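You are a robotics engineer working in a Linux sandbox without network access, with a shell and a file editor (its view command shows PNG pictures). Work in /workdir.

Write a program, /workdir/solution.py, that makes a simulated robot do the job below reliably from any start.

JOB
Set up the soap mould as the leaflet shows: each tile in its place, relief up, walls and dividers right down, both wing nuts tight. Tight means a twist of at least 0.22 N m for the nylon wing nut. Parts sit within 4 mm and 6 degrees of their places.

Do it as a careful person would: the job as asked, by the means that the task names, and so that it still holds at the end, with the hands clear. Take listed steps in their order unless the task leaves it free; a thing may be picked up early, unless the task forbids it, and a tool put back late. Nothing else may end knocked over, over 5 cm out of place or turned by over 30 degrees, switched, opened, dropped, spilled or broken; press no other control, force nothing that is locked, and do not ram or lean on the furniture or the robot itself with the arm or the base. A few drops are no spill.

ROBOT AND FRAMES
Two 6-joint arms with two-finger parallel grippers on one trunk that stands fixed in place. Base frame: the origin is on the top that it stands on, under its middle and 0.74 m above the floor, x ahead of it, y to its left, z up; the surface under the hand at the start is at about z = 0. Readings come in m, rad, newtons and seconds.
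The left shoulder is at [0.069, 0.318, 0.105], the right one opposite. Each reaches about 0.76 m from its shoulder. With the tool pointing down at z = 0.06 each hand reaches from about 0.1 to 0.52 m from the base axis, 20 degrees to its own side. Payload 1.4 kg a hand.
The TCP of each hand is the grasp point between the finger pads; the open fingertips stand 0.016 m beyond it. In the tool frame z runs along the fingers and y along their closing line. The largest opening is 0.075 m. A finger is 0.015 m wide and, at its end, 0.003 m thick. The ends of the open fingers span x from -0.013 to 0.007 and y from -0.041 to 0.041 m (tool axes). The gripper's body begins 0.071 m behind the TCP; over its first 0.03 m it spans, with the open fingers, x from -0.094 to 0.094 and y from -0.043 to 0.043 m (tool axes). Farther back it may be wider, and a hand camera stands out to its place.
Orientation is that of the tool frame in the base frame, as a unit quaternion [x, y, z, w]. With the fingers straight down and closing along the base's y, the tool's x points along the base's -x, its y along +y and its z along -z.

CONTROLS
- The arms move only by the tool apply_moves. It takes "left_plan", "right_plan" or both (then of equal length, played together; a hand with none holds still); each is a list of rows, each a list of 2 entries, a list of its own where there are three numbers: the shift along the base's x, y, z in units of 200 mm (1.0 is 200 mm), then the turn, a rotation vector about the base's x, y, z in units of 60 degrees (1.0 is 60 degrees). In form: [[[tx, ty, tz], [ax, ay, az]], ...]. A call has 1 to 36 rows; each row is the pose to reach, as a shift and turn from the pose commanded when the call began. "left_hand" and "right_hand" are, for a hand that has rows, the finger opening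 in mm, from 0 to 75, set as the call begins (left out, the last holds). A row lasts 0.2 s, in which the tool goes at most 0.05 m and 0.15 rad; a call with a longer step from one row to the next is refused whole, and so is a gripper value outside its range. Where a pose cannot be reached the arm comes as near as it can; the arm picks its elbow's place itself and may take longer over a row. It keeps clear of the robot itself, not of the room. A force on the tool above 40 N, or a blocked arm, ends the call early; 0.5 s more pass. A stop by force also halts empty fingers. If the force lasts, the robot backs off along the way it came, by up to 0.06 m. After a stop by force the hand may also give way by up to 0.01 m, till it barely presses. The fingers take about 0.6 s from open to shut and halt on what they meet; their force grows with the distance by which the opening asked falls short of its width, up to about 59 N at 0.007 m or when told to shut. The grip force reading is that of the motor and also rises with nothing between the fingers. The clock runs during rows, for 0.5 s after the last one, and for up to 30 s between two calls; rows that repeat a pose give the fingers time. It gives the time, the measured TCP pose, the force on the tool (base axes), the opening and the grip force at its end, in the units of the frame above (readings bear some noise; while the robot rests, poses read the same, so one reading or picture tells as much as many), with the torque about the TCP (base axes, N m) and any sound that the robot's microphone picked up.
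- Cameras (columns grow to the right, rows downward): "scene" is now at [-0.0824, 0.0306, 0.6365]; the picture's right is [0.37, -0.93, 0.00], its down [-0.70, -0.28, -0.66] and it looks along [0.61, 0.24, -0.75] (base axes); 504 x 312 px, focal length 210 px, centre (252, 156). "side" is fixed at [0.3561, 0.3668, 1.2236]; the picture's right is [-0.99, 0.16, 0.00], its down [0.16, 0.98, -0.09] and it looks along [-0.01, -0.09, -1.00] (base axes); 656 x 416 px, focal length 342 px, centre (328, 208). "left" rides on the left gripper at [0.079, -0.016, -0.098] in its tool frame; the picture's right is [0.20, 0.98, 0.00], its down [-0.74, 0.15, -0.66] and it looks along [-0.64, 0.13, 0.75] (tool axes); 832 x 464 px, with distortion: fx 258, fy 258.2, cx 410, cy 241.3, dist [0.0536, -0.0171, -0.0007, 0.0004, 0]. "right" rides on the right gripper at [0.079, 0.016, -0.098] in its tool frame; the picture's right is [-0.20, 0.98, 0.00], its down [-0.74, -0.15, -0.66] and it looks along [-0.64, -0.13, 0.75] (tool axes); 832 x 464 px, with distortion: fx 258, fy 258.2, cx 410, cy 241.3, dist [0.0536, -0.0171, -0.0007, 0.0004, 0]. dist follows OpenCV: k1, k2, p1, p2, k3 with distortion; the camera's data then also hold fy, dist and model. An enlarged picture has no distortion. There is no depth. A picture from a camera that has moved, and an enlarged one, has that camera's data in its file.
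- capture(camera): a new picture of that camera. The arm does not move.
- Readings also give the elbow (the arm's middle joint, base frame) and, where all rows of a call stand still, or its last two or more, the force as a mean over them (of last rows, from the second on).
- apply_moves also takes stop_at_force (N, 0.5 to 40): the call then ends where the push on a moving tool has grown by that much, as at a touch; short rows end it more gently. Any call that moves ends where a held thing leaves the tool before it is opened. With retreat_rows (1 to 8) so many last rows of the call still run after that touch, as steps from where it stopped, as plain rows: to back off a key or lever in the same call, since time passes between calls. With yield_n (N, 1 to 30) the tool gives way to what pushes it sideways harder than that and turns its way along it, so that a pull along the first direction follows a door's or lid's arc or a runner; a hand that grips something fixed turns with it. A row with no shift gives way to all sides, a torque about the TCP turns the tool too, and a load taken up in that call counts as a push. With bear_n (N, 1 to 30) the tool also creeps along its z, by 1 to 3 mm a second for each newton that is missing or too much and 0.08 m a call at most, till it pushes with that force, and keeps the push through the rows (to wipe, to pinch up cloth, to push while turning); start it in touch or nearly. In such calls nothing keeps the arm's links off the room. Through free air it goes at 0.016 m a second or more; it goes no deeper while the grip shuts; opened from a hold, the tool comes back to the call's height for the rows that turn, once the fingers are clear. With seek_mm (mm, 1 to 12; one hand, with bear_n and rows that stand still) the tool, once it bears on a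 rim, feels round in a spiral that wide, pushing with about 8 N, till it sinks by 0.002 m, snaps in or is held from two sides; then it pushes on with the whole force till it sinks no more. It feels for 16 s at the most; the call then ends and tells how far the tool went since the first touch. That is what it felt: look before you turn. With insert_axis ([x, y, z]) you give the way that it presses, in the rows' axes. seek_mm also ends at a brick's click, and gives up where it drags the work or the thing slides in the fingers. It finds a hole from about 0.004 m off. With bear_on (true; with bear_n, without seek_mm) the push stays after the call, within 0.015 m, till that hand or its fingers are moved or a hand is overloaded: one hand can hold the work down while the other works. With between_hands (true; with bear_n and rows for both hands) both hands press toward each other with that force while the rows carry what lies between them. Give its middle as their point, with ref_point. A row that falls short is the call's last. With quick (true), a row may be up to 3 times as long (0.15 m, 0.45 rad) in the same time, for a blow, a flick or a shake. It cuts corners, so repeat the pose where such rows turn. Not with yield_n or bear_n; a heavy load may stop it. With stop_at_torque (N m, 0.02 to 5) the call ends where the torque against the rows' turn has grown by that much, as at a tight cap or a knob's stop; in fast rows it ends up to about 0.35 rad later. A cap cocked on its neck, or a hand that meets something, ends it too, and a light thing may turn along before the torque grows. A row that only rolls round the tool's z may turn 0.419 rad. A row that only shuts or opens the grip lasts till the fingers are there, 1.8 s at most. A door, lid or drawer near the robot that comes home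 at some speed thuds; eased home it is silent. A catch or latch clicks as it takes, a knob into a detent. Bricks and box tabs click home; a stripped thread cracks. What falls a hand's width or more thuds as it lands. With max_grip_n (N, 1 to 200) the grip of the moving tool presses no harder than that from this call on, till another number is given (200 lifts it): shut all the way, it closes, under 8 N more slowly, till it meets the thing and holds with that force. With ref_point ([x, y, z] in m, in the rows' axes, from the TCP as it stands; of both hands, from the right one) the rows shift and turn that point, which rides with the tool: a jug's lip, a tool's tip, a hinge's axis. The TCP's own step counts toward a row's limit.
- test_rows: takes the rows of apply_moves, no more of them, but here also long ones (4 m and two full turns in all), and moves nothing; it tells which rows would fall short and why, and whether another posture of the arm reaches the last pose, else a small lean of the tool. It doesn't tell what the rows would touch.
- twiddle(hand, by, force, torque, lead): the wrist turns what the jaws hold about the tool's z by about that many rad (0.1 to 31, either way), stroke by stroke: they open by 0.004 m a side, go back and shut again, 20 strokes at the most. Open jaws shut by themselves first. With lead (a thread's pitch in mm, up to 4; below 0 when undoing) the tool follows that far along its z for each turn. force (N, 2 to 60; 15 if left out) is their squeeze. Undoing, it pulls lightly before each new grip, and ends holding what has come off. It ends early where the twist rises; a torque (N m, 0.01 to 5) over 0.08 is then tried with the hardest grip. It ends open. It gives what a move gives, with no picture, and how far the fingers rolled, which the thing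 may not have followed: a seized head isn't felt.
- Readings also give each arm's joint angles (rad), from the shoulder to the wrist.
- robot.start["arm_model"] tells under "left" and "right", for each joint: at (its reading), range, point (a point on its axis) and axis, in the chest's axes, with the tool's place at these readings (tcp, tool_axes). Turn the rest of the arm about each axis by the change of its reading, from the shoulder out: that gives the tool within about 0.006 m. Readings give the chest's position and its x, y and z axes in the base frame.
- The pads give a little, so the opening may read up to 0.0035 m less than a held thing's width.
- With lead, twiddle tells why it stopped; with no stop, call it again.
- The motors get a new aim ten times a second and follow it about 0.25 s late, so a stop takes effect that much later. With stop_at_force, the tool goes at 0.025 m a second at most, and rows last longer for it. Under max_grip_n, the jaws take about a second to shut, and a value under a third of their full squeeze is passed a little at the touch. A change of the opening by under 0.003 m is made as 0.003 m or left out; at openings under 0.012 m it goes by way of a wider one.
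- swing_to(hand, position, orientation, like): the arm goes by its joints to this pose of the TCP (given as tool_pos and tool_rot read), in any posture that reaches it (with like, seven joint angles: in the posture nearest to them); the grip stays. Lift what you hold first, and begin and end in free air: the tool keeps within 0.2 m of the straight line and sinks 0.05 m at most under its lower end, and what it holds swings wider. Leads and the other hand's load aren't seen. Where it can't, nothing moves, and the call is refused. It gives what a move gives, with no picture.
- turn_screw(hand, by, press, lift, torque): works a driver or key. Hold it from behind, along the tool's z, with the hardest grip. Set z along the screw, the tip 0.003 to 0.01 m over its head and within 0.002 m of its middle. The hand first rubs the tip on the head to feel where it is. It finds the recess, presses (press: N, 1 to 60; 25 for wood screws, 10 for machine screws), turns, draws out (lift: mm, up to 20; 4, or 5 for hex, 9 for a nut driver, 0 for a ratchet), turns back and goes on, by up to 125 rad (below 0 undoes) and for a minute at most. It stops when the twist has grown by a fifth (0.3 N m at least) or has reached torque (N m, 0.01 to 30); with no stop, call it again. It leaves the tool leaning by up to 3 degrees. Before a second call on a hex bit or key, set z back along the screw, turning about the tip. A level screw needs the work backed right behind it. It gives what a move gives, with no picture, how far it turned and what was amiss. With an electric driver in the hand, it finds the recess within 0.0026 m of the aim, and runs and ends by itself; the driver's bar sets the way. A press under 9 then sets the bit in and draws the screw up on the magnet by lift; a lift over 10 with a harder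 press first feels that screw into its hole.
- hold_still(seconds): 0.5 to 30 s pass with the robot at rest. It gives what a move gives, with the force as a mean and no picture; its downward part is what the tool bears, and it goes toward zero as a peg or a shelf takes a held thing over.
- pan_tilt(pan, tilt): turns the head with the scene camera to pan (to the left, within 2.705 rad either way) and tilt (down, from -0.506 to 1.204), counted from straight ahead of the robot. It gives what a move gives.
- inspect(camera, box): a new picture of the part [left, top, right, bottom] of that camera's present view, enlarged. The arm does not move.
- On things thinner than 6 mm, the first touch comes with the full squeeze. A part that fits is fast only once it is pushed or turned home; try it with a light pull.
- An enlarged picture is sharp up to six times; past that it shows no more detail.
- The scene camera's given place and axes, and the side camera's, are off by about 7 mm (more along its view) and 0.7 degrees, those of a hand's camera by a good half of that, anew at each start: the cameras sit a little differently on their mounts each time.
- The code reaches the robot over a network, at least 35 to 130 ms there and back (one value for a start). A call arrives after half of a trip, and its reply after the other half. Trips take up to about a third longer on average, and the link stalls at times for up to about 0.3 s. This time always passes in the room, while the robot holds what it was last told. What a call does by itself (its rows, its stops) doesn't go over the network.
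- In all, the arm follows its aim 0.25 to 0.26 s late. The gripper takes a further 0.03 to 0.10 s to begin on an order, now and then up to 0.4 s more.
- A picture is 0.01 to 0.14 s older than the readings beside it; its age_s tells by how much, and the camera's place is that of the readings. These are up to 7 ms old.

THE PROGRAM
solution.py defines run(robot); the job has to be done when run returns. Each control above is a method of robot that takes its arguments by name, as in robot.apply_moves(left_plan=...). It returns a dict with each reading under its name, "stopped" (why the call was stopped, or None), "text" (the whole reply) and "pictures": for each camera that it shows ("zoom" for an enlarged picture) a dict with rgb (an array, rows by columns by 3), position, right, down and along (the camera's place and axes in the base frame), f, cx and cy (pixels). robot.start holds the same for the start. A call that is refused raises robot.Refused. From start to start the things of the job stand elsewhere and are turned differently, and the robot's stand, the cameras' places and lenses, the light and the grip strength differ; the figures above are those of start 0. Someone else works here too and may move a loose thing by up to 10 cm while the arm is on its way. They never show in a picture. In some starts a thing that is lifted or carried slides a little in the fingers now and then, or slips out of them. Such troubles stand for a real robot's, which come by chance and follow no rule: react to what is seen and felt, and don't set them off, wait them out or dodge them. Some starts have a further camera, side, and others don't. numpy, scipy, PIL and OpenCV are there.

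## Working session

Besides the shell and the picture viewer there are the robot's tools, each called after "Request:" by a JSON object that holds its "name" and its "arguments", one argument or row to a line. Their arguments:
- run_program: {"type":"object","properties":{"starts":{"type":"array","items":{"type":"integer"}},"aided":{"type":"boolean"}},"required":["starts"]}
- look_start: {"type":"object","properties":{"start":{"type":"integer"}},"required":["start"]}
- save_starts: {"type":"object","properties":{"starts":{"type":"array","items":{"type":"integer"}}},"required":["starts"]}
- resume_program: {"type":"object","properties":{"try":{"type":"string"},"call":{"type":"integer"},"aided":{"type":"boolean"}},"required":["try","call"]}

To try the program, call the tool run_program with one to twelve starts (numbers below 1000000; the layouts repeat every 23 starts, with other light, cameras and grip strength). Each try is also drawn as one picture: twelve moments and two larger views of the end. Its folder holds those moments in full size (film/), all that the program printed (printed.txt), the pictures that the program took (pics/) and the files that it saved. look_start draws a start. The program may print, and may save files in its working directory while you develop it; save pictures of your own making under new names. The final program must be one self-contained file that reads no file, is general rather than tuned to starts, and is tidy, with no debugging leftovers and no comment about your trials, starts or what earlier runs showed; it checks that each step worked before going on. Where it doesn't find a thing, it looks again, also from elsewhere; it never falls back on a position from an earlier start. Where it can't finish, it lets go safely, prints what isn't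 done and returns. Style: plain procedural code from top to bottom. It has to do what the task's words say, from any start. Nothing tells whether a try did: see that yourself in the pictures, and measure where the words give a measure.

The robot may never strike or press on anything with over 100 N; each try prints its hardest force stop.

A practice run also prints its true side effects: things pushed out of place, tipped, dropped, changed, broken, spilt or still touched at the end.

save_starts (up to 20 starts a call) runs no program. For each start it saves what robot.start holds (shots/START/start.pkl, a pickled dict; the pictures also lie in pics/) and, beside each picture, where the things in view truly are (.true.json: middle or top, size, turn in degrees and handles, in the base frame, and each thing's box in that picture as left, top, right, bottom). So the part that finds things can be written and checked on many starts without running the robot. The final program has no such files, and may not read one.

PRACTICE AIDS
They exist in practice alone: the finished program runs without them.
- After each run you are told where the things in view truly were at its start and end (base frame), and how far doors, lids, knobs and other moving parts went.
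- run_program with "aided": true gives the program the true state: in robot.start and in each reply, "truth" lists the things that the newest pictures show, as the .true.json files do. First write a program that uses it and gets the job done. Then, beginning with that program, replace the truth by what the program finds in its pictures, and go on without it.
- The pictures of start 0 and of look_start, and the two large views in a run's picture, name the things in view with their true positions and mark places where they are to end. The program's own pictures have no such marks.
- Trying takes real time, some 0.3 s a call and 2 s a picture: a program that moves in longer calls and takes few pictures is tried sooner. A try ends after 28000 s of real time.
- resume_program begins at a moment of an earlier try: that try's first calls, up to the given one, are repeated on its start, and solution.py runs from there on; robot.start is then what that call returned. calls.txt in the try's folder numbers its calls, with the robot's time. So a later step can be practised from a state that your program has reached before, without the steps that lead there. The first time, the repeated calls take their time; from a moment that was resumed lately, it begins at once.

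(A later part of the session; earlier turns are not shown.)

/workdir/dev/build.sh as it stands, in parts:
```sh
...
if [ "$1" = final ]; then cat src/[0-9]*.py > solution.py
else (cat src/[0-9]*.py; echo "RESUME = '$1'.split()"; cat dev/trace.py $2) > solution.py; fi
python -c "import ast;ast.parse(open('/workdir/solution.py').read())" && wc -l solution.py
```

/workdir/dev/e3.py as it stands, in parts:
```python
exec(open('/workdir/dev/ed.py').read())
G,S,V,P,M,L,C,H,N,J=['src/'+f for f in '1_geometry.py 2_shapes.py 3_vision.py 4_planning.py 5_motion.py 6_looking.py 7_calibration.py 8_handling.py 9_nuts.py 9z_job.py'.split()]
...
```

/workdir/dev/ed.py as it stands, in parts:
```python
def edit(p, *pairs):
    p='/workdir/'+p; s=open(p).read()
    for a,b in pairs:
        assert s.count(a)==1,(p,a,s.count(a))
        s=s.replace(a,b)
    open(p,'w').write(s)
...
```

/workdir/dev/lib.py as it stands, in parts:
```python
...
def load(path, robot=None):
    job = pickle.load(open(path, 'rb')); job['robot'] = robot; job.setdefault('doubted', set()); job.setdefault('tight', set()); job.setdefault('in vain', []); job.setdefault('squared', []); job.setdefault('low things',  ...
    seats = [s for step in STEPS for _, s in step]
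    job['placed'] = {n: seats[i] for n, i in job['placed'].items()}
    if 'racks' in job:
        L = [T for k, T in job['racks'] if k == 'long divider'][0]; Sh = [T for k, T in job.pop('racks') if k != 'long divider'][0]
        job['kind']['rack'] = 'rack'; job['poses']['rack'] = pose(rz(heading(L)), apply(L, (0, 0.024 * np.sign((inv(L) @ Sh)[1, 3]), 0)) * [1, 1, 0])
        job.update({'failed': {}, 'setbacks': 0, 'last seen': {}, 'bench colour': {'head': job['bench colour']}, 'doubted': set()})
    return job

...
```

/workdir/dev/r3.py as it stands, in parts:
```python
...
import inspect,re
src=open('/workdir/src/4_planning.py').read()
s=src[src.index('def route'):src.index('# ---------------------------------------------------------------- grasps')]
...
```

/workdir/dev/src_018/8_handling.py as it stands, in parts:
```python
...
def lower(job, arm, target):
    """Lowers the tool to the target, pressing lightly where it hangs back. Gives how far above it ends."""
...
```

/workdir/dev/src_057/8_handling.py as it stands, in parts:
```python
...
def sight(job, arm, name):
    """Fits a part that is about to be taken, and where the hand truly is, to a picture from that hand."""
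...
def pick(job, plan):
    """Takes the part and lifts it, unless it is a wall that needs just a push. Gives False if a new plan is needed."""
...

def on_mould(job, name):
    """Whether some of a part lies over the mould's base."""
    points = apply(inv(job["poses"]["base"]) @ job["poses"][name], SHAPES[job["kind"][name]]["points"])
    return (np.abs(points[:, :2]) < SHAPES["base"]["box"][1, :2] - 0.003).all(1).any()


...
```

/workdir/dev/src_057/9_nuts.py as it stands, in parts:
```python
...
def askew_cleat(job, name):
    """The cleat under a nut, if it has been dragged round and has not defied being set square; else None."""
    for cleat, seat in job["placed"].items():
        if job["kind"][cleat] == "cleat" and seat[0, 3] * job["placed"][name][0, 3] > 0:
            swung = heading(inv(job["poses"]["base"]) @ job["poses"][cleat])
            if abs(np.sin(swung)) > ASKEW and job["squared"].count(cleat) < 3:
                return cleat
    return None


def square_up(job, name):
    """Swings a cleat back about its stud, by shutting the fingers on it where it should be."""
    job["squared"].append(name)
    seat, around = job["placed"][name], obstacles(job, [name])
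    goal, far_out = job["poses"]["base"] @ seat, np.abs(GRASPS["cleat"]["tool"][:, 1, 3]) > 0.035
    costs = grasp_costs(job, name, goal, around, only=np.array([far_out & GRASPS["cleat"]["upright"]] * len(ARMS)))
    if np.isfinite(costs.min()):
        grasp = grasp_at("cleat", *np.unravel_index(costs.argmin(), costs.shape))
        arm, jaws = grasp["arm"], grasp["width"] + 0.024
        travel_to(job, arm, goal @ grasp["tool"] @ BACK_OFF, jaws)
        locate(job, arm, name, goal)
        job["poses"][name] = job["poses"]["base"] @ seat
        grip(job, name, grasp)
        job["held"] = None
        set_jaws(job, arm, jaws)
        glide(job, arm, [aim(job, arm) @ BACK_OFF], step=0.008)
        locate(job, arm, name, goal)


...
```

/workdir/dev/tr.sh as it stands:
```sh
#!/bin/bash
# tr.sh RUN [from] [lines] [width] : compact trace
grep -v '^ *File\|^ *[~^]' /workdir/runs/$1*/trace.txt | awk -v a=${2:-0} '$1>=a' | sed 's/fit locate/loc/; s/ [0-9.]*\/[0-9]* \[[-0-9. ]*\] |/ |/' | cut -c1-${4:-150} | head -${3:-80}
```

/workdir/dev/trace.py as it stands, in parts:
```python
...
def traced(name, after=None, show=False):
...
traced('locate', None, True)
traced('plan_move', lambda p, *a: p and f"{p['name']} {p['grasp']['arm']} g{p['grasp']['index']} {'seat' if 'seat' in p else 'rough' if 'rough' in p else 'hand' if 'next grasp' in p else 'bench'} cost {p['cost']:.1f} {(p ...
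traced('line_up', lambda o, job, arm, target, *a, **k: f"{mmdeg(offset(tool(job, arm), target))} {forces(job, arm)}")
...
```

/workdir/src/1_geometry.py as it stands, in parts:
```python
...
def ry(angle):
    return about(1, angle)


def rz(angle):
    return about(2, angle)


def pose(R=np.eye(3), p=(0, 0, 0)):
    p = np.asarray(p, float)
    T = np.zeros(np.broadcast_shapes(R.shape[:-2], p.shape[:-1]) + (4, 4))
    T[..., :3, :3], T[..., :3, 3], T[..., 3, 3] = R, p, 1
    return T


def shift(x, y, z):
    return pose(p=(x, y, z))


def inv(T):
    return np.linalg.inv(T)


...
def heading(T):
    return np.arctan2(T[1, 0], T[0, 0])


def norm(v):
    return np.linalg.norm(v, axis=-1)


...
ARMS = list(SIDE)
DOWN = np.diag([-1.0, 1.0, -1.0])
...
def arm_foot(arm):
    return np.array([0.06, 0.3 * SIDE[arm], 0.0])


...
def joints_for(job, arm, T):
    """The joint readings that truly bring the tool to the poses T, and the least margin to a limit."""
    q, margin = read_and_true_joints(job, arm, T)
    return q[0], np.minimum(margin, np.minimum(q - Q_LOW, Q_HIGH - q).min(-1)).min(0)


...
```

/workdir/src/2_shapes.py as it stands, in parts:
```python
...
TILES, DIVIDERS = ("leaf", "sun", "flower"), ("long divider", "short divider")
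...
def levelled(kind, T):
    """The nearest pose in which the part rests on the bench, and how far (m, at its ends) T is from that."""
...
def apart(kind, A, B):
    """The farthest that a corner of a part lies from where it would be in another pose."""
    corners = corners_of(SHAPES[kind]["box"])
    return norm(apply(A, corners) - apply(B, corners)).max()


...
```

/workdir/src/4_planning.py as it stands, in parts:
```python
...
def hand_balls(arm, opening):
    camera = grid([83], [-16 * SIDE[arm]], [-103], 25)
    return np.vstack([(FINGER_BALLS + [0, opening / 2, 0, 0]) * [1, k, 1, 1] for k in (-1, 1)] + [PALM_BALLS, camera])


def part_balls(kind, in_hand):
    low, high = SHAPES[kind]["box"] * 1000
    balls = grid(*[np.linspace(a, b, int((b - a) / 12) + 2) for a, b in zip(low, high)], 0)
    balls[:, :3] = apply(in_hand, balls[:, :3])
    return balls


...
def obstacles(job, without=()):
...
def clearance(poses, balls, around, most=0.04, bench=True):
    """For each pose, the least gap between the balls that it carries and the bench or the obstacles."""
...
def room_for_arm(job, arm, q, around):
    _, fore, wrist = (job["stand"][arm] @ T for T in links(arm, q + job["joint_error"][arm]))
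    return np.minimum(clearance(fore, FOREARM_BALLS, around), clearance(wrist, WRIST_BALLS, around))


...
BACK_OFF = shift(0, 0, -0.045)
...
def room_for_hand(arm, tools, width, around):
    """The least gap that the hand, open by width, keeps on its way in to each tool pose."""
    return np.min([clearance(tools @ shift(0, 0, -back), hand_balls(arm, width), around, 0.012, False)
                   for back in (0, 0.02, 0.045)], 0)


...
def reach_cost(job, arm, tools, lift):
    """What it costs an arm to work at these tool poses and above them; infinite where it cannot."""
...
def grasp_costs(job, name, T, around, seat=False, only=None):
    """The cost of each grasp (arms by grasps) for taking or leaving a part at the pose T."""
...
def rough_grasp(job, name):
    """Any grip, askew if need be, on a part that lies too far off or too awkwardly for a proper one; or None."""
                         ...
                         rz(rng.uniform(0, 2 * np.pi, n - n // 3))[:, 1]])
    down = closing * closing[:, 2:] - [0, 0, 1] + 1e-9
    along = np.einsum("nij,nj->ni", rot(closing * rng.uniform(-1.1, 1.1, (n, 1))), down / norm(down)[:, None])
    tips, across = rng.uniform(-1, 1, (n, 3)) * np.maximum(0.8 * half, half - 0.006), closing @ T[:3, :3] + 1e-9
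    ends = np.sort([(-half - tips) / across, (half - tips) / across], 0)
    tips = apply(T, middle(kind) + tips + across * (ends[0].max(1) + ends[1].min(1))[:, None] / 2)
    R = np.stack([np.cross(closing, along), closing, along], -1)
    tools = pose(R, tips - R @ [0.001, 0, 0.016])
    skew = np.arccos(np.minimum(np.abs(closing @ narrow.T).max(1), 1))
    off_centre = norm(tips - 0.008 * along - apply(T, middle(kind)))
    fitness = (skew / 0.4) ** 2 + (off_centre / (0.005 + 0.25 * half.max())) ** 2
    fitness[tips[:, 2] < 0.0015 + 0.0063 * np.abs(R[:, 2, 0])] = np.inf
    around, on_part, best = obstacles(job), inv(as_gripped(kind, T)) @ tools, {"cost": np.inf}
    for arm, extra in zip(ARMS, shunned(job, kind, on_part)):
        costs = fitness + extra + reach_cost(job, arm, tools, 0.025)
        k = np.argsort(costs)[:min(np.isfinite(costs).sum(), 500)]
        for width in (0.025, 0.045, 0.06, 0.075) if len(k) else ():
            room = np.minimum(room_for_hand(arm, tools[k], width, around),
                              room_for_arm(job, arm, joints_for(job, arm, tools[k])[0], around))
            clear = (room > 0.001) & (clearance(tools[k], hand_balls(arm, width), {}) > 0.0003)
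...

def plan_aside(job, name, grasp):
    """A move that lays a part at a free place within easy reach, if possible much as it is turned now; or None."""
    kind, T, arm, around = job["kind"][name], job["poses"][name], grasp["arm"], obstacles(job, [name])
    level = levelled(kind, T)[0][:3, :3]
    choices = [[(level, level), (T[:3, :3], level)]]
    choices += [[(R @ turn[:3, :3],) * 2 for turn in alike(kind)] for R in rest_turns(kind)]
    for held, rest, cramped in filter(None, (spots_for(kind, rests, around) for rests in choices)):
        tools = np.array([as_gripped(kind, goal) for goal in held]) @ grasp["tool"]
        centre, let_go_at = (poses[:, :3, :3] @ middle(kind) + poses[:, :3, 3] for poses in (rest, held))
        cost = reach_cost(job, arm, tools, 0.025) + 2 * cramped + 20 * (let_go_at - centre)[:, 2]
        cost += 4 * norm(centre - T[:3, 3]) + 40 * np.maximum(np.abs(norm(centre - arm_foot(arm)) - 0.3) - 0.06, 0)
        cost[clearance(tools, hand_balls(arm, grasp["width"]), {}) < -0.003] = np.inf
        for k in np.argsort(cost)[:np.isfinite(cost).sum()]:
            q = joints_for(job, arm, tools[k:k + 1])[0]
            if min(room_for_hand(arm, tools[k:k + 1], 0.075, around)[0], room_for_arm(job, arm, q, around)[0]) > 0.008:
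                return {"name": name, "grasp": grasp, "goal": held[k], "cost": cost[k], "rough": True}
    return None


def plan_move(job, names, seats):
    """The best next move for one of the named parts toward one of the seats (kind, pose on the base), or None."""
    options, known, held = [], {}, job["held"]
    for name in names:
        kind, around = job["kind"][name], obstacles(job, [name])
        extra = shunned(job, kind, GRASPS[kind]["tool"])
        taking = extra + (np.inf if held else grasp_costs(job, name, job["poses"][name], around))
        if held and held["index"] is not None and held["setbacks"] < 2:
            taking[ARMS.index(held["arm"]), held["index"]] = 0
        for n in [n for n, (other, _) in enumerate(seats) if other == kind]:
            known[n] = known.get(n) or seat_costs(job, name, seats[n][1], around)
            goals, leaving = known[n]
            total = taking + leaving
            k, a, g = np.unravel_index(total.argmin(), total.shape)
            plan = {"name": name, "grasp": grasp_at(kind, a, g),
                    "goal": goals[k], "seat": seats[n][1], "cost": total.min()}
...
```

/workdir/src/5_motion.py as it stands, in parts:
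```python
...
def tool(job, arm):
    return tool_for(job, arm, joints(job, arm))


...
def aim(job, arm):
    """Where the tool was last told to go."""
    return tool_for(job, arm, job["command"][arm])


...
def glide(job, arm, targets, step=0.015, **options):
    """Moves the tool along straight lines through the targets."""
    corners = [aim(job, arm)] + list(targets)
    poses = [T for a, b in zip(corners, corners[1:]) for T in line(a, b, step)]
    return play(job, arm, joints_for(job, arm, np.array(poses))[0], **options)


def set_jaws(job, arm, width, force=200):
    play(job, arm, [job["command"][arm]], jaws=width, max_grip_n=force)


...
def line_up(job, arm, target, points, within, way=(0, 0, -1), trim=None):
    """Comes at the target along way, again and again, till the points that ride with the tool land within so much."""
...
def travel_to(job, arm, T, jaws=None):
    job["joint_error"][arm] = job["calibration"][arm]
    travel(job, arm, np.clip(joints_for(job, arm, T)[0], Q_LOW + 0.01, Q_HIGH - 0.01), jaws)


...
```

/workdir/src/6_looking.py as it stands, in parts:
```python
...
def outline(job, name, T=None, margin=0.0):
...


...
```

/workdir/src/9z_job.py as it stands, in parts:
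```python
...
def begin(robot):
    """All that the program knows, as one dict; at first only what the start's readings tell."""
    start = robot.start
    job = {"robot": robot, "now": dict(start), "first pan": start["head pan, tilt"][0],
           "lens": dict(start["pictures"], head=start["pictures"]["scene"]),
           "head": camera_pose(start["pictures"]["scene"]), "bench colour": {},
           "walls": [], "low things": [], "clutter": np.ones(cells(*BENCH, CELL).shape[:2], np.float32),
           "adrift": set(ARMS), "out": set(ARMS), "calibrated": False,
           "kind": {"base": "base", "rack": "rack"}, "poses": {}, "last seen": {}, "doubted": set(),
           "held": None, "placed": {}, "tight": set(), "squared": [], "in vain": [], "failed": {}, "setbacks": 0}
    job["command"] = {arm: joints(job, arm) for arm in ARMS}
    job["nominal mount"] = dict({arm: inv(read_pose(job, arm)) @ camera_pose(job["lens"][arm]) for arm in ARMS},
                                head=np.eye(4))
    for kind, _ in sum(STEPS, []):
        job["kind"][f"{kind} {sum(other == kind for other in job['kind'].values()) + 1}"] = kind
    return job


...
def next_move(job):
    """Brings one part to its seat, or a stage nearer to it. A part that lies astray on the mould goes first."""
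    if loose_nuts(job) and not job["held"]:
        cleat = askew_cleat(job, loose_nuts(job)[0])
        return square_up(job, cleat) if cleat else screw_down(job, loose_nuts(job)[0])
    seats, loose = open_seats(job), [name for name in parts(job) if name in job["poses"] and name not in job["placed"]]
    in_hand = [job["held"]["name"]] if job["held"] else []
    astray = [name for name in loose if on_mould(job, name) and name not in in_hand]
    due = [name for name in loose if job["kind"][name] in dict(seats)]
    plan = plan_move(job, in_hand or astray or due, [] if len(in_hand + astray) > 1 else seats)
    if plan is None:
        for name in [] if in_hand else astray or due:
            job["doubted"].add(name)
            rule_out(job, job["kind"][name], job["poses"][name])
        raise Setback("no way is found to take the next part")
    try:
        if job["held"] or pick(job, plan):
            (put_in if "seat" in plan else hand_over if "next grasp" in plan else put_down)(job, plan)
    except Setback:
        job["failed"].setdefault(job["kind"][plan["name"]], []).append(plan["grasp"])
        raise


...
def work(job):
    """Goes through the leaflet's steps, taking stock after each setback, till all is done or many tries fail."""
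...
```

```bash
cd /workdir; python3 - <<'E'
exec(open('/workdir/dev/ed.py').read())
edit('src/4_planning.py',
('''def plan_aside(job, name, grasp):''',
'''def plan_slide(job, name):
    """A move in which shut fingers bear on a tile and slide it over the bench to where it can be gripped; or None."""
    kind, T, around, best = job["kind"][name], job["poses"][name], obstacles(job, [name]), {"cost": np.inf}
    if kind not in TILES or levelled(kind, T)[1] > 0.003 or job["nudged"].count(name) > 1:
        return None
    yaw, lean, roll = np.random.default_rng(job["setbacks"]).uniform(0, (2 * np.pi, 1, 2 * np.pi), (20000, 3)).T
    R, top = rz(yaw) @ ry(lean) @ rz(roll) @ DOWN, outline(job, name)[:, 2].max()
    tip = np.einsum("nij,nj->ni", R, [0.001, 0, 0.016] - np.sign(R[:, 2]) * [0.006, 0.003, 0])
    for arm in ARMS:
        inward = (arm_foot(arm) - T[:3, 3])[:2]
        tools, balls = pose(R, np.r_[T[:2, 3] + 0.008 * inward / norm(inward), top] - tip), hand_balls(arm, 0)
        costs = reach_cost(job, arm, tools, 0.025)
        k = np.argsort(costs)[:min(np.isfinite(costs).sum(), 1000)]
        room = np.minimum(room_for_hand(arm, tools[k], 0, around), clearance(tools[k], balls, {}) - 0.003)
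        k = k[np.argsort(costs[k] + 8 * np.maximum(1 - room / 0.012, 0) ** 2)[:min((room > 0.002).sum(), 40)]]
        for way in rz(np.arange(24) * np.pi / 12)[:, :, 0] if len(k) else ():
            slides = pose(p=np.outer(np.linspace(0, 0.14, 8), way))
            room = clearance(slides @ T, part_balls(kind, pose()), around, bench=False)
            if room.min() < min(room[0], 0.01) - 0.001:
                continue
            path = (slides[:, None] @ tools[k]).reshape(-1, 4, 4)
            q, margin = joints_for(job, arm, path)
            gap = np.minimum(clearance(path, balls, around, bench=False), room_for_arm(job, arm, q, around))
            cramped = np.where((gap > 0.002) & (margin > 0.025), 8 * np.maximum(1 - gap / 0.02, 0) ** 2, np.inf)
            cost = costs[k] + cramped.reshape(len(slides), -1).max(0) + (1 - room[1:].min() / 0.04) ** 2
            if cost.min() < best["cost"]:
                cost += grasp_costs(job, name, slides[-1] @ T, around).min()
            if cost.min() < best["cost"]:
                grasp = {"arm": arm, "index": None, "tool": inv(T) @ tools[k[cost.argmin()]], "width": 0}
                best = {"name": name, "grasp": grasp, "slide": slides[-1], "cost": cost.min()}
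    return best if "name" in best else None


def plan_aside(job, name, grasp):'''),
('''    for name in names:
        grasp = held or rough_grasp(job, name) or rough_grasp({**job, "low things": []}, name)
        plan = grasp and plan_aside(job, name, grasp)
''','''    for name in names:
        plan = not held and plan_slide(job, name)
        grasp = not plan and (held or rough_grasp(job, name) or rough_grasp({**job, "low things": []}, name))
        plan = plan or grasp and plan_aside(job, name, grasp)
'''),
('''    skew = np.arccos(np.minimum(np.abs(closing @ narrow.T).max(1), 1))
''','''    skew = np.arccos(np.minimum(np.abs(closing @ narrow.T).max(1), 1))
'''),
)
edit('src/8_handling.py',
('''def on_mould(job, name):''',
'''def slide(job, plan):
    """Bears on a tile with the shut fingers and slides it along. Where it ends up is left to be seen."""
    name, arm, touch = plan["name"], plan["grasp"]["arm"], plan["grasp"]["tool"]
    planned = job["poses"][name]
    travel_to(job, arm, planned @ touch @ BACK_OFF, 0.02)
    job["doubted"].add(name)
    sight(job, arm, name)
    if apart(job["kind"][name], planned, job["poses"][name]) < 0.008:
        job["nudged"].append(name)
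        target = pose(p=job["poses"][name][:3, 3] - planned[:3, 3]) @ planned @ touch
        set_jaws(job, arm, 0, 5)
        line_up(job, arm, shift(0, 0, 0.012) @ target, target[None, :3, 3], 0.003)
        lower(job, arm, shift(0, 0, -0.003) @ target)
        glide(job, arm, [shift(0, 0, -0.004) @ plan["slide"] @ aim(job, arm)], step=0.006)
        glide(job, arm, [shift(0, 0, 0.03) @ tool(job, arm)], step=0.008)
        job["poses"][name] = plan["slide"] @ job["poses"][name]


def on_mould(job, name):'''))
edit('src/9z_job.py',
('''        if job["held"] or pick(job, plan):
''','''        if "slide" in plan:
            slide(job, plan)
        elif job["held"] or pick(job, plan):
'''),('"squared": []','"nudged": []'))
edit('src/9_nuts.py',('job["squared"].count','job["nudged"].count'),('job["squared"].append','job["nudged"].append'))
E
sed -i "s/job.setdefault('squared', \[\])/job.setdefault('nudged', job.pop('squared', []))/" dev/lib.py dev/trace.py
python3 - <<'E'
exec(open('/workdir/dev/ed.py').read())
edit('dev/trace.py',("""'hand' if 'next grasp' in p else 'bench'} cost {p['cost']:.1f} {(p['goal'][:3, 3] * 1e3).astype(int)}")""","""'hand' if 'next grasp' in p else 'slide' if 'slide' in p else 'bench'} cost {p['cost']:.1f} {(p.get('goal', p.get('slide'))[:3, 3] * 1e3).astype(int)}")
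traced('glide', None)"""))
E
cat > dev/q2.py <<'E'
__name__='x'
exec(open('/workdir/dev/lib.py').read())
for f,name in [('runs/065_start161/state_0227.pkl','flower 2'),('runs/065_start161/state_0321.pkl','flower 2'),('runs/065_start160/state_0178.pkl','flower 2'),('runs/065_start141/state_0204.pkl','flower 2'),('runs/064_start137/state_0183.pkl','flower 2'),('runs/056_start122/state_0195.pkl','sun 2')]:
    job=load(f); t=time.time()
    T=job['poses'][name]; print(f,T[:3,3]*1e3,np.degrees(heading(T)),len(job['low things']))
    p=plan_slide(job,name)
    if p is None: print('  none'); continue
    g=p['grasp'];W=T@g['tool']
    print('  tcp',W[:3,3]*1e3,'lean',np.degrees(np.arccos(-W[2,2])),'along',W[:3,2],'closing',W[:3,1],'cost',p['cost'],'margin',joints_for(job,g['arm'],W)[1],'slide',p['slide'][:3,3]*1e3)
    print('  room low',1e3*room_for_hand('right',W[None],0,{'blocks':job['low things']}), 'clutter',1e3*room_for_hand('right',W[None],0,{'clutter':job['clutter']}),'bench',1e3*clearance(W[None],hand_balls('right',0)[-40:],{}),round(time.time()-t,1))
E
python3 dev/q2.py; tail -30 dev/trace.py; cat dev/build.sh
```

```text
runs/065_start161/state_0227.pkl [702.52 -59.19  -0.  ] 94.55150777936036 3
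  tcp [689.97 -69.94  26.53] lean 42.82984528131883 along [ 0.6   0.32 -0.73] closing [-0.58 -0.46 -0.67] cost 4.365983987157739 margin 0.23620882884563454 slide [-140.    0.    0.]
  room low [12.] clutter [12.] bench [27.37] 0.7
runs/065_start161/state_0321.pkl [720.35 -25.47  -3.3 ] 96.79822635717342 3
  none
runs/065_start160/state_0178.pkl [ 620.59 -267.02    0.  ] 156.20092754369912 2
  tcp [ 611.87 -268.91   29.29] lean 25.080101231579228 along [ 0.3   0.3  -0.91] closing [ 0.92 -0.35  0.19] cost 1.772710770224413 margin 0.21753627409110932 slide [-121.24  -70.      0.  ]
  room low [12.] clutter [12.] bench [37.84] 1.0
runs/065_start141/state_0204.pkl [670.25 -76.17  -0.02] 149.77837013278435 3
  tcp [660.13 -86.22  27.49] lean 34.709960975160264 along [ 0.47  0.31 -0.82] closing [-0.62 -0.54 -0.57] cost 2.9081679647978893 margin 0.21845487792798335 slide [-135.23  -36.23    0.  ]
  room low [12.] clutter [12.] bench [40.] 1.3
runs/064_start137/state_0183.pkl [ 633.49 -261.9    -0.  ] 156.62840035455523 0
  tcp [ 624.2  -263.48   29.3 ] lean 25.637700310128828 along [ 0.32  0.29 -0.9 ] closing [ 0.93 -0.29  0.23] cost 1.7174854266448532 margin 0.27048199345040347 slide [-121.24  -70.      0.  ]
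  room low [12.] clutter [12.] bench [36.94] 0.9
runs/056_start122/state_0195.pkl [ 641.65 -264.01   -0.06] 113.11207787960701 0
  tcp [ 630.41 -267.54   29.41] lean 39.38597840652934 along [ 0.35  0.53 -0.77] closing [-0.93  0.14 -0.33] cost 2.8623503063382207 margin 0.36047266990111293 slide [-121.24  -70.      0.  ]
  room low [12.] clutter [12.] bench [33.67] 0.8
_play = play
def play(job, arm, path, *a, **k):
    first = job['command'][arm]
    o = _play(job, arm, path, *a, **k)
    if o and ('limit at 40' in o or 'blocked' in o or 'reach' in o):
        log('   was at', (first * 100).round(), 'now', (joints(job, arm) * 100).round(), forces(job, arm))
        pickle.dump((first, path, job['now']['text']), open(f'rows_{CALLS[0]:04d}.pkl', 'wb')); save_state(job)
        if 'QUIT_AT_STOP' in globals(): raise SystemExit
    return o
JOB = {}; _begin = begin
def begin(robot):
    JOB['job'] = _begin(robot); return JOB['job']
_run = run
T0 = time.time()
def run(robot):
    robot = Proxy(robot)
    try:
        if RESUME and robot.start['time'] > 1:
            def gap(p):
                now = pickle.load(open('/workdir/' + p, 'rb'))['now']
                return abs(now['time'] - robot.start['time']) + 1000 * sum(norm(np.subtract(now[k], robot.start.get(k, now[k]))) for k in ('left_tool_pos', 'right_tool_pos'))
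            path = min(RESUME, key=gap)
            CALLS[0] = int(path[-8:-4]); job = JOB['job'] = load_state('/workdir/' + path, robot); log('resumed', path, gap(path))
            EXPERIMENT(job) if 'EXPERIMENT' in globals() else (work(job), finish(job))
        else:
            _run(robot)
    except (Exception, SystemExit):
        log(traceback.format_exc()[-500:]); print(traceback.format_exc()[-100:])
    if JOB: save_state(JOB['job'])
    log("end", f"real={time.time() - T0:.0f}")
#!/bin/bash
# build.sh [final | "STATE.pkl STATE.pkl ..." [extra.py]]
cd /workdir
if [ "$1" = final ]; then cat src/[0-9]*.py > solution.py
else (cat src/[0-9]*.py; echo "RESUME = '$1'.split()"; cat dev/trace.py $2) > solution.py; fi
python -c "import ast;ast.parse(open('/workdir/solution.py').read())" && wc -l solution.py
```

```bash
cd /workdir; cat > dev/x_one.py <<'E'

_open_seats = open_seats
def EXPERIMENT(job):
    n = len(job['placed'])
    globals()['open_seats'] = lambda job: _open_seats(job) if len(job['placed']) <= n else []
    globals()['loose_nuts'] = lambda job: []
    work(job)
E
ls runs/065_start160/state_07[0-4]*; dev/build.sh "runs/065_start161/state_0227.pkl runs/065_start160/state_0721.pkl runs/065_start160/state_0178.pkl runs/065_start141/state_0204.pkl" dev/x_one.py
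```

```text
runs/065_start160/state_0705.pkl
runs/065_start160/state_0721.pkl
runs/065_start160/state_0738.pkl
runs/065_start160/state_0740.pkl
2975 solution.py
```

Request:
{"name": "resume_program", "arguments": {
  "try": "065_start161",
  "call": 227
}}

```text
start 161: the program ran to its end; ended at 600 s after 92 calls; force stops 0; side effects: none; picture: runs/066_start161/film.png
truly, at the start (base frame, m): mould base middle [0.321, 0.231, 0.047], turned -87.0 degrees; flower tile middle [0.439, -0.014, 0.007], turned -93.0 degrees; sun tile middle [0.609, -0.058, 0.007], turned -65.0 degrees; leaf tile middle [0.464, -0.178, 0.007], turned -37.0 degrees; leaf tile middle [0.515, 0.02, 0.007], turned 0.0 degrees; sun tile middle [0.315, -0.1, 0.007], turned 68.0 degrees; flower tile middle [0.701, -0.074, 0.007], turned -86.0 degrees; long divider middle [0.358, 0.537, 0.03], turned 7.0 degrees; side wall middle [0.364, 0.433, 0.025], turned -3.0 degrees; end block middle [0.217, -0.037, 0.025], turned -50.0 degrees; short divider middle [0.283, 0.576, 0.03], turned 7.0 degrees; clamp cleat middle [0.222, 0.73, 0.012], turned 141.0 degrees; side wall middle [0.338, 0.481, 0.025], turned 1.0 degrees; end block middle [0.346, -0.297, 0.025], turned -26.0 degrees; short divider middle [0.422, 0.593, 0.03], turned 7.0 degrees; clamp cleat middle [0.444, 0.707, 0.012], turned 11.0 degrees
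truly, at the end (base frame, m): mould base middle [0.32, 0.231, 0.047], turned -88.0 degrees; flower tile middle [0.29, 0.303, 0.025], turned -88.0 degrees; sun tile middle [0.347, 0.232, 0.025], turned 93.0 degrees; leaf tile middle [0.344, 0.305, 0.025], turned -88.0 degrees; leaf tile middle [0.297, 0.157, 0.025], turned -88.0 degrees; sun tile middle [0.294, 0.23, 0.025], turned 92.0 degrees; flower tile middle [0.35, 0.159, 0.025], turned 93.0 degrees; long divider middle [0.358, 0.537, 0.03], turned 7.0 degrees; side wall middle [0.364, 0.433, 0.025], turned -3.0 degrees; end block middle [0.217, -0.037, 0.025], turned -50.0 degrees; short divider middle [0.283, 0.576, 0.03], turned 7.0 degrees; clamp cleat middle [0.222, 0.73, 0.012], turned 141.0 degrees; side wall middle [0.338, 0.481, 0.025], turned 1.0 degrees; end block middle [0.346, -0.297, 0.025], turned -26.0 degrees; short divider middle [0.422, 0.593, 0.03], turned 7.0 degrees; clamp cleat middle [0.444, 0.707, 0.012], turned 11.0 degrees
```

```bash
cd /workdir; dev/tr.sh 066_start161 200 70 170 | grep -v marks
```

```text
227 resumed runs/065_start161/state_0227.pkl 0.7236067977499316
227 ==== take_stock t=454 real=165 placed=5 108MB
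240 fit find_group x1 head | sun 2 0.87/112 [0.4 -0.4 0.4 0. 0. 0.2]
240 find_group base 0.8950166467158428
240 out_of_place []
240 out_of_place []
253 survey 4 views flower 2:0.00None
253 best_guess flower 2 head 1 0.95 [702 -59 0] up[0. 0. 100.] yaw -86 0s
253 fit guess_head x4 
257 best_guess flower 2 right 7 0.74 [704 -58 -2] up[0. 1. 100.] yaw -86 1s
257 fit guess_right x16 
257 out_of_place []
257 misfit flower [424.1 -20.2] [-247.6 -343.6 -20.6 -0.7 0.2 0.7]
257 ==== next_move t=494 real=192 placed=5 323MB
257 plan_move flower 2 right gNone slide cost 4.7 [-140 0 0]
259 fit sight x1 right | flower 2 0.98/188 [-0.2 -0.2 0.7 0.3 0.6 0.1]
260 set_jaws right 0.0 -> 0.0 30.8 at [666.6 -83.9 65.5] F[-1 1 0] lag[-2 0 -9]
261 line_up [-2.3 -1.4 -2.6 -0.3 0.5 0.1] F[-1 -1 -1] lag[1 2 -6]
264 lower [3.5 2. 4.4 0.4 -1.4 0. ] z 26.7 F[-1 -1 1] lag[-6 -2 -18]
266 ==== take_stock t=519 real=202 placed=5 323MB
279 fit find_group x1 head | sun 2 0.87/112 [0.4 -0.4 0.4 0. 0. 0.2]
279 find_group base 0.8954031714072994
279 out_of_place []
279 out_of_place []
279 survey 2 views flower 2:0.95[584 -57 0]
279 best_guess flower 2 head 5 0.98 [585 -56 0] up[0. 0. 100.] yaw 94 0s
279 fit guess_head x13 
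283 best_guess flower 2 right 6 0.88 [584 -54 0] up[1. 1. 100.] yaw -86 1s
283 fit guess_right x14 
283 out_of_place []
283 misfit flower [326.2 -18.7] [-236.9 -224.2 -19.2 -0.4 0.7 0.1]
283 ==== next_move t=539 real=218 placed=5 323MB
283 plan_move flower 2 right g583 bench cost 8.8 [140 39 0]
285 fit sight x1 right | flower 2 0.93/251 [-0.2 0.5 0. -0.1 0. 0.5]
287 line_up [1.2 0.4 -0.4 -0.3 0.1 0.2] F[1 2 0] lag[3 0 -2]
288 reach [-1.7 -0.4 1.2 -0.3 -0.1 -0.1] F[-1 -1 1] lag[4 0 -4] q[4.7 8.9 9.8 7.7 17.8 3. ]
289 reach [0.7 0.1 0.3 0. -0.3 -0.1] F[-6 -2 -2] lag[4 0 -4] q[4.7 9. 9.8 7.6 17.7 3. ]
290 set_jaws right 0.0 -> 65.9 59.1 at [569.1 -55.9 21.8] F[-2 -1 0] lag[1 0 -4]
293 line_up [-0.1 -0.1 -0.2 0. 0.1 -0.1] F[0 0 1] lag[-2 0 -4]
295 lower [0.5 2.9 1.9 1. -0.1 0.4] z 21.8 F[0 -1 3] lag[-3 -4 -8]
```

```bash
cd /workdir; python3 - <<'E'
exec(open('/workdir/dev/ed.py').read())
edit('src/4_planning.py',
('''    fitness = (skew / 0.4) ** 2 + (off_centre / (0.005 + 0.25 * half.max())) ** 2
''','''    across_corner = ends[0].argmax(1) != ends[1].argmin(1)
    fitness = (skew / 0.4) ** 2 + (off_centre / (0.005 + 0.25 * half.max())) ** 2 + 5 * across_corner
'''))
E
dev/build.sh "runs/065_start161/state_0227.pkl runs/065_start160/state_0721.pkl runs/065_start160/state_0178.pkl runs/065_start141/state_0204.pkl" dev/x_one.py
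```

```text
2976 solution.py
```

Request:
{"name": "resume_program", "arguments": {
  "try": "065_start160",
  "call": 721
}}

```text
start 160: the program ran to its end; ended at 1326 s after 71 calls; force stops 0; side effects: none; picture: runs/067_start160/film.png
truly, at the start (base frame, m): mould base middle [0.289, 0.016, 0.047], turned -175.0 degrees; flower tile middle [0.313, -0.158, 0.007], turned -130.0 degrees; sun tile middle [0.527, -0.254, 0.007], turned -26.0 degrees; leaf tile middle [0.339, -0.344, 0.007], turned 0.0 degrees; leaf tile middle [0.476, -0.132, 0.007], turned -111.0 degrees; sun tile middle [0.299, -0.247, 0.007], turned 15.0 degrees; flower tile middle [0.631, -0.262, 0.007], turned -24.0 degrees; long divider middle [0.359, 0.329, 0.03], turned 4.0 degrees; side wall middle [0.322, 0.168, 0.025], turned 3.0 degrees; end block middle [0.291, -0.534, 0.025], turned 128.0 degrees; short divider middle [0.286, 0.372, 0.03], turned 4.0 degrees; clamp cleat middle [0.273, 0.494, 0.012], turned -83.0 degrees; side wall middle [0.293, 0.249, 0.025], turned 16.0 degrees; end block middle [0.441, -0.51, 0.025], turned 61.0 degrees; short divider middle [0.426, 0.381, 0.03], turned 4.0 degrees; clamp cleat middle [0.483, 0.456, 0.012], turned -82.0 degrees
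truly, at the end (base frame, m): mould base middle [0.289, 0.016, 0.047], turned -175.0 degrees; flower tile middle [0.219, -0.018, 0.025], turned -175.0 degrees; sun tile middle [0.286, 0.042, 0.025], turned 5.0 degrees; leaf tile middle [0.214, 0.035, 0.025], turned 6.0 degrees; leaf tile middle [0.364, -0.004, 0.025], turned -174.0 degrees; sun tile middle [0.291, -0.011, 0.025], turned 5.0 degrees; flower tile middle [0.359, 0.049, 0.025], turned -174.0 degrees; long divider middle [0.289, 0.016, 0.043], turned 5.0 degrees; side wall middle [0.284, 0.074, 0.043], turned 5.0 degrees; end block middle [0.412, 0.028, 0.043], turned 5.0 degrees; short divider middle [0.253, 0.012, 0.043], turned -85.0 degrees; clamp cleat middle [0.166, 0.004, 0.07], turned -175.0 degrees; side wall middle [0.294, -0.043, 0.043], turned -175.0 degrees; end block middle [0.167, 0.005, 0.043], turned -174.0 degrees; short divider middle [0.325, 0.019, 0.043], turned -85.0 degrees; clamp cleat middle [0.411, 0.027, 0.07], turned -175.0 degrees
```

```bash
cd /workdir; dev/tr.sh 067_start160 700 90 170 | grep -v marks
```

```text
721 resumed runs/065_start160/state_0721.pkl 0.5449489742783643
721 ==== take_stock t=1210 real=617 placed=16 108MB
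734 fit find_group x1 head | base 0.86/624 [-2.1 0.9 0.1 0.1 0. -0.1] | nut 2 0.72/75 [0. 0. 1.6 0.6 -0.2 1.4]
734 find_group base 0.8930907407503099
734 out_of_place []
734 out_of_place []
747 survey 4 views nut 1:0.81[393 165 0]
747 best_guess nut 1 head 11 1.00 [386 164 11] up[1. 87. -49.] yaw 97 2s
747 fit guess_head x48 
752 best_guess nut 1 left 10 0.90 [385 164 11] up[3. 88. -47.] yaw 97 2s
752 fit guess_left x34 
752 ==== next_move t=1261 real=651 placed=16 339MB
752 plan_move nut 1 left g80 bench cost 8.2 [129 559 7]
754 fit sight x1 left | nut 1 0.91/105 [0.1 0.1 0. -0.2 0.7 -0.3]
756 line_up [0.4 -0.1 -1.2 0. 0. 0. ] F[1 0 1] lag[-2 1 -5]
758 lower [0.1 0.2 2.7 -0.1 -0.1 0.1] z 16.8 F[1 0 6] lag[-2 0 -11]
759 set_jaws left 0.0 -> 36.7 50.3 at [403.5 168.5 16.9] F[1 -1 5] lag[-2 -1 -11]
762 line_up [0.3 0.4 1. 0.3 0.1 -0.1] F[0 0 1] lag[0 -2 -4]
763 lower [0.1 1. 4.5 0.1 -0.3 0. ] z 20.2 F[1 0 4] lag[0 -2 -8]
765 set_jaws left 56.0 -> 55.8 0.0 at [144.4 560.8 20.6] F[0 0 0] lag[0 0 1]
766 ==== next_move t=1291 real=662 placed=16 339MB
766 plan_move nut 1 left g88 seat cost 5.6 [398 22 88]
768 fit sight x1 left | nut 1 0.69/125 [-0.1 0.1 0. 4.4 0.7 -0.6]
770 line_up [0.3 -0.7 -2.4 -0.3 0.3 -0.1] F[0 0 0] lag[-2 1 -1]
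772 lower [0.6 0.5 5.6 0.2 -0.1 0. ] z 19.8 F[3 0 6] lag[-3 -1 -11]
773 set_jaws left 0.0 -> 36.7 50.0 at [147.6 558.5 19.2] F[2 0 4] lag[-2 1 -10]
779 loc x1 left | nut 1 0.95/139 [2.5 -0.3 0.6 5.4 0.7 2.7]
779 misfit nut [6.1 22.8] [1.3 3.9 22.6 1.2 0. -5.4]
783 line_up [-0.5 -0.1 0.1 -0.1 0. 0.1] F[2 0 1] lag[0 0 1]
786 lower [0.1 0.1 2.4 -0.1 -0.5 0. ] z 108.7 F[-1 3 4] lag[0 0 -8]
789 loc x1 left | nut 1 0.84/138 [0.1 0. -0.1 -1. 1.7 -1.3]
789 misfit nut [1.1 0.3] [0.1 0.7 0. 1.9 0.4 1.2]
791 set_jaws left 56.0 -> 55.8 0.0 at [399.3 33.7 108.9] F[0 -1 0] lag[0 0 1]
792 end real=683
```

```bash
cd /workdir; awk 'length>120{print FILENAME": "FNR}' src/*.py; cp -r src dev/src_068; dev/build.sh
```

```text
2969 solution.py
```

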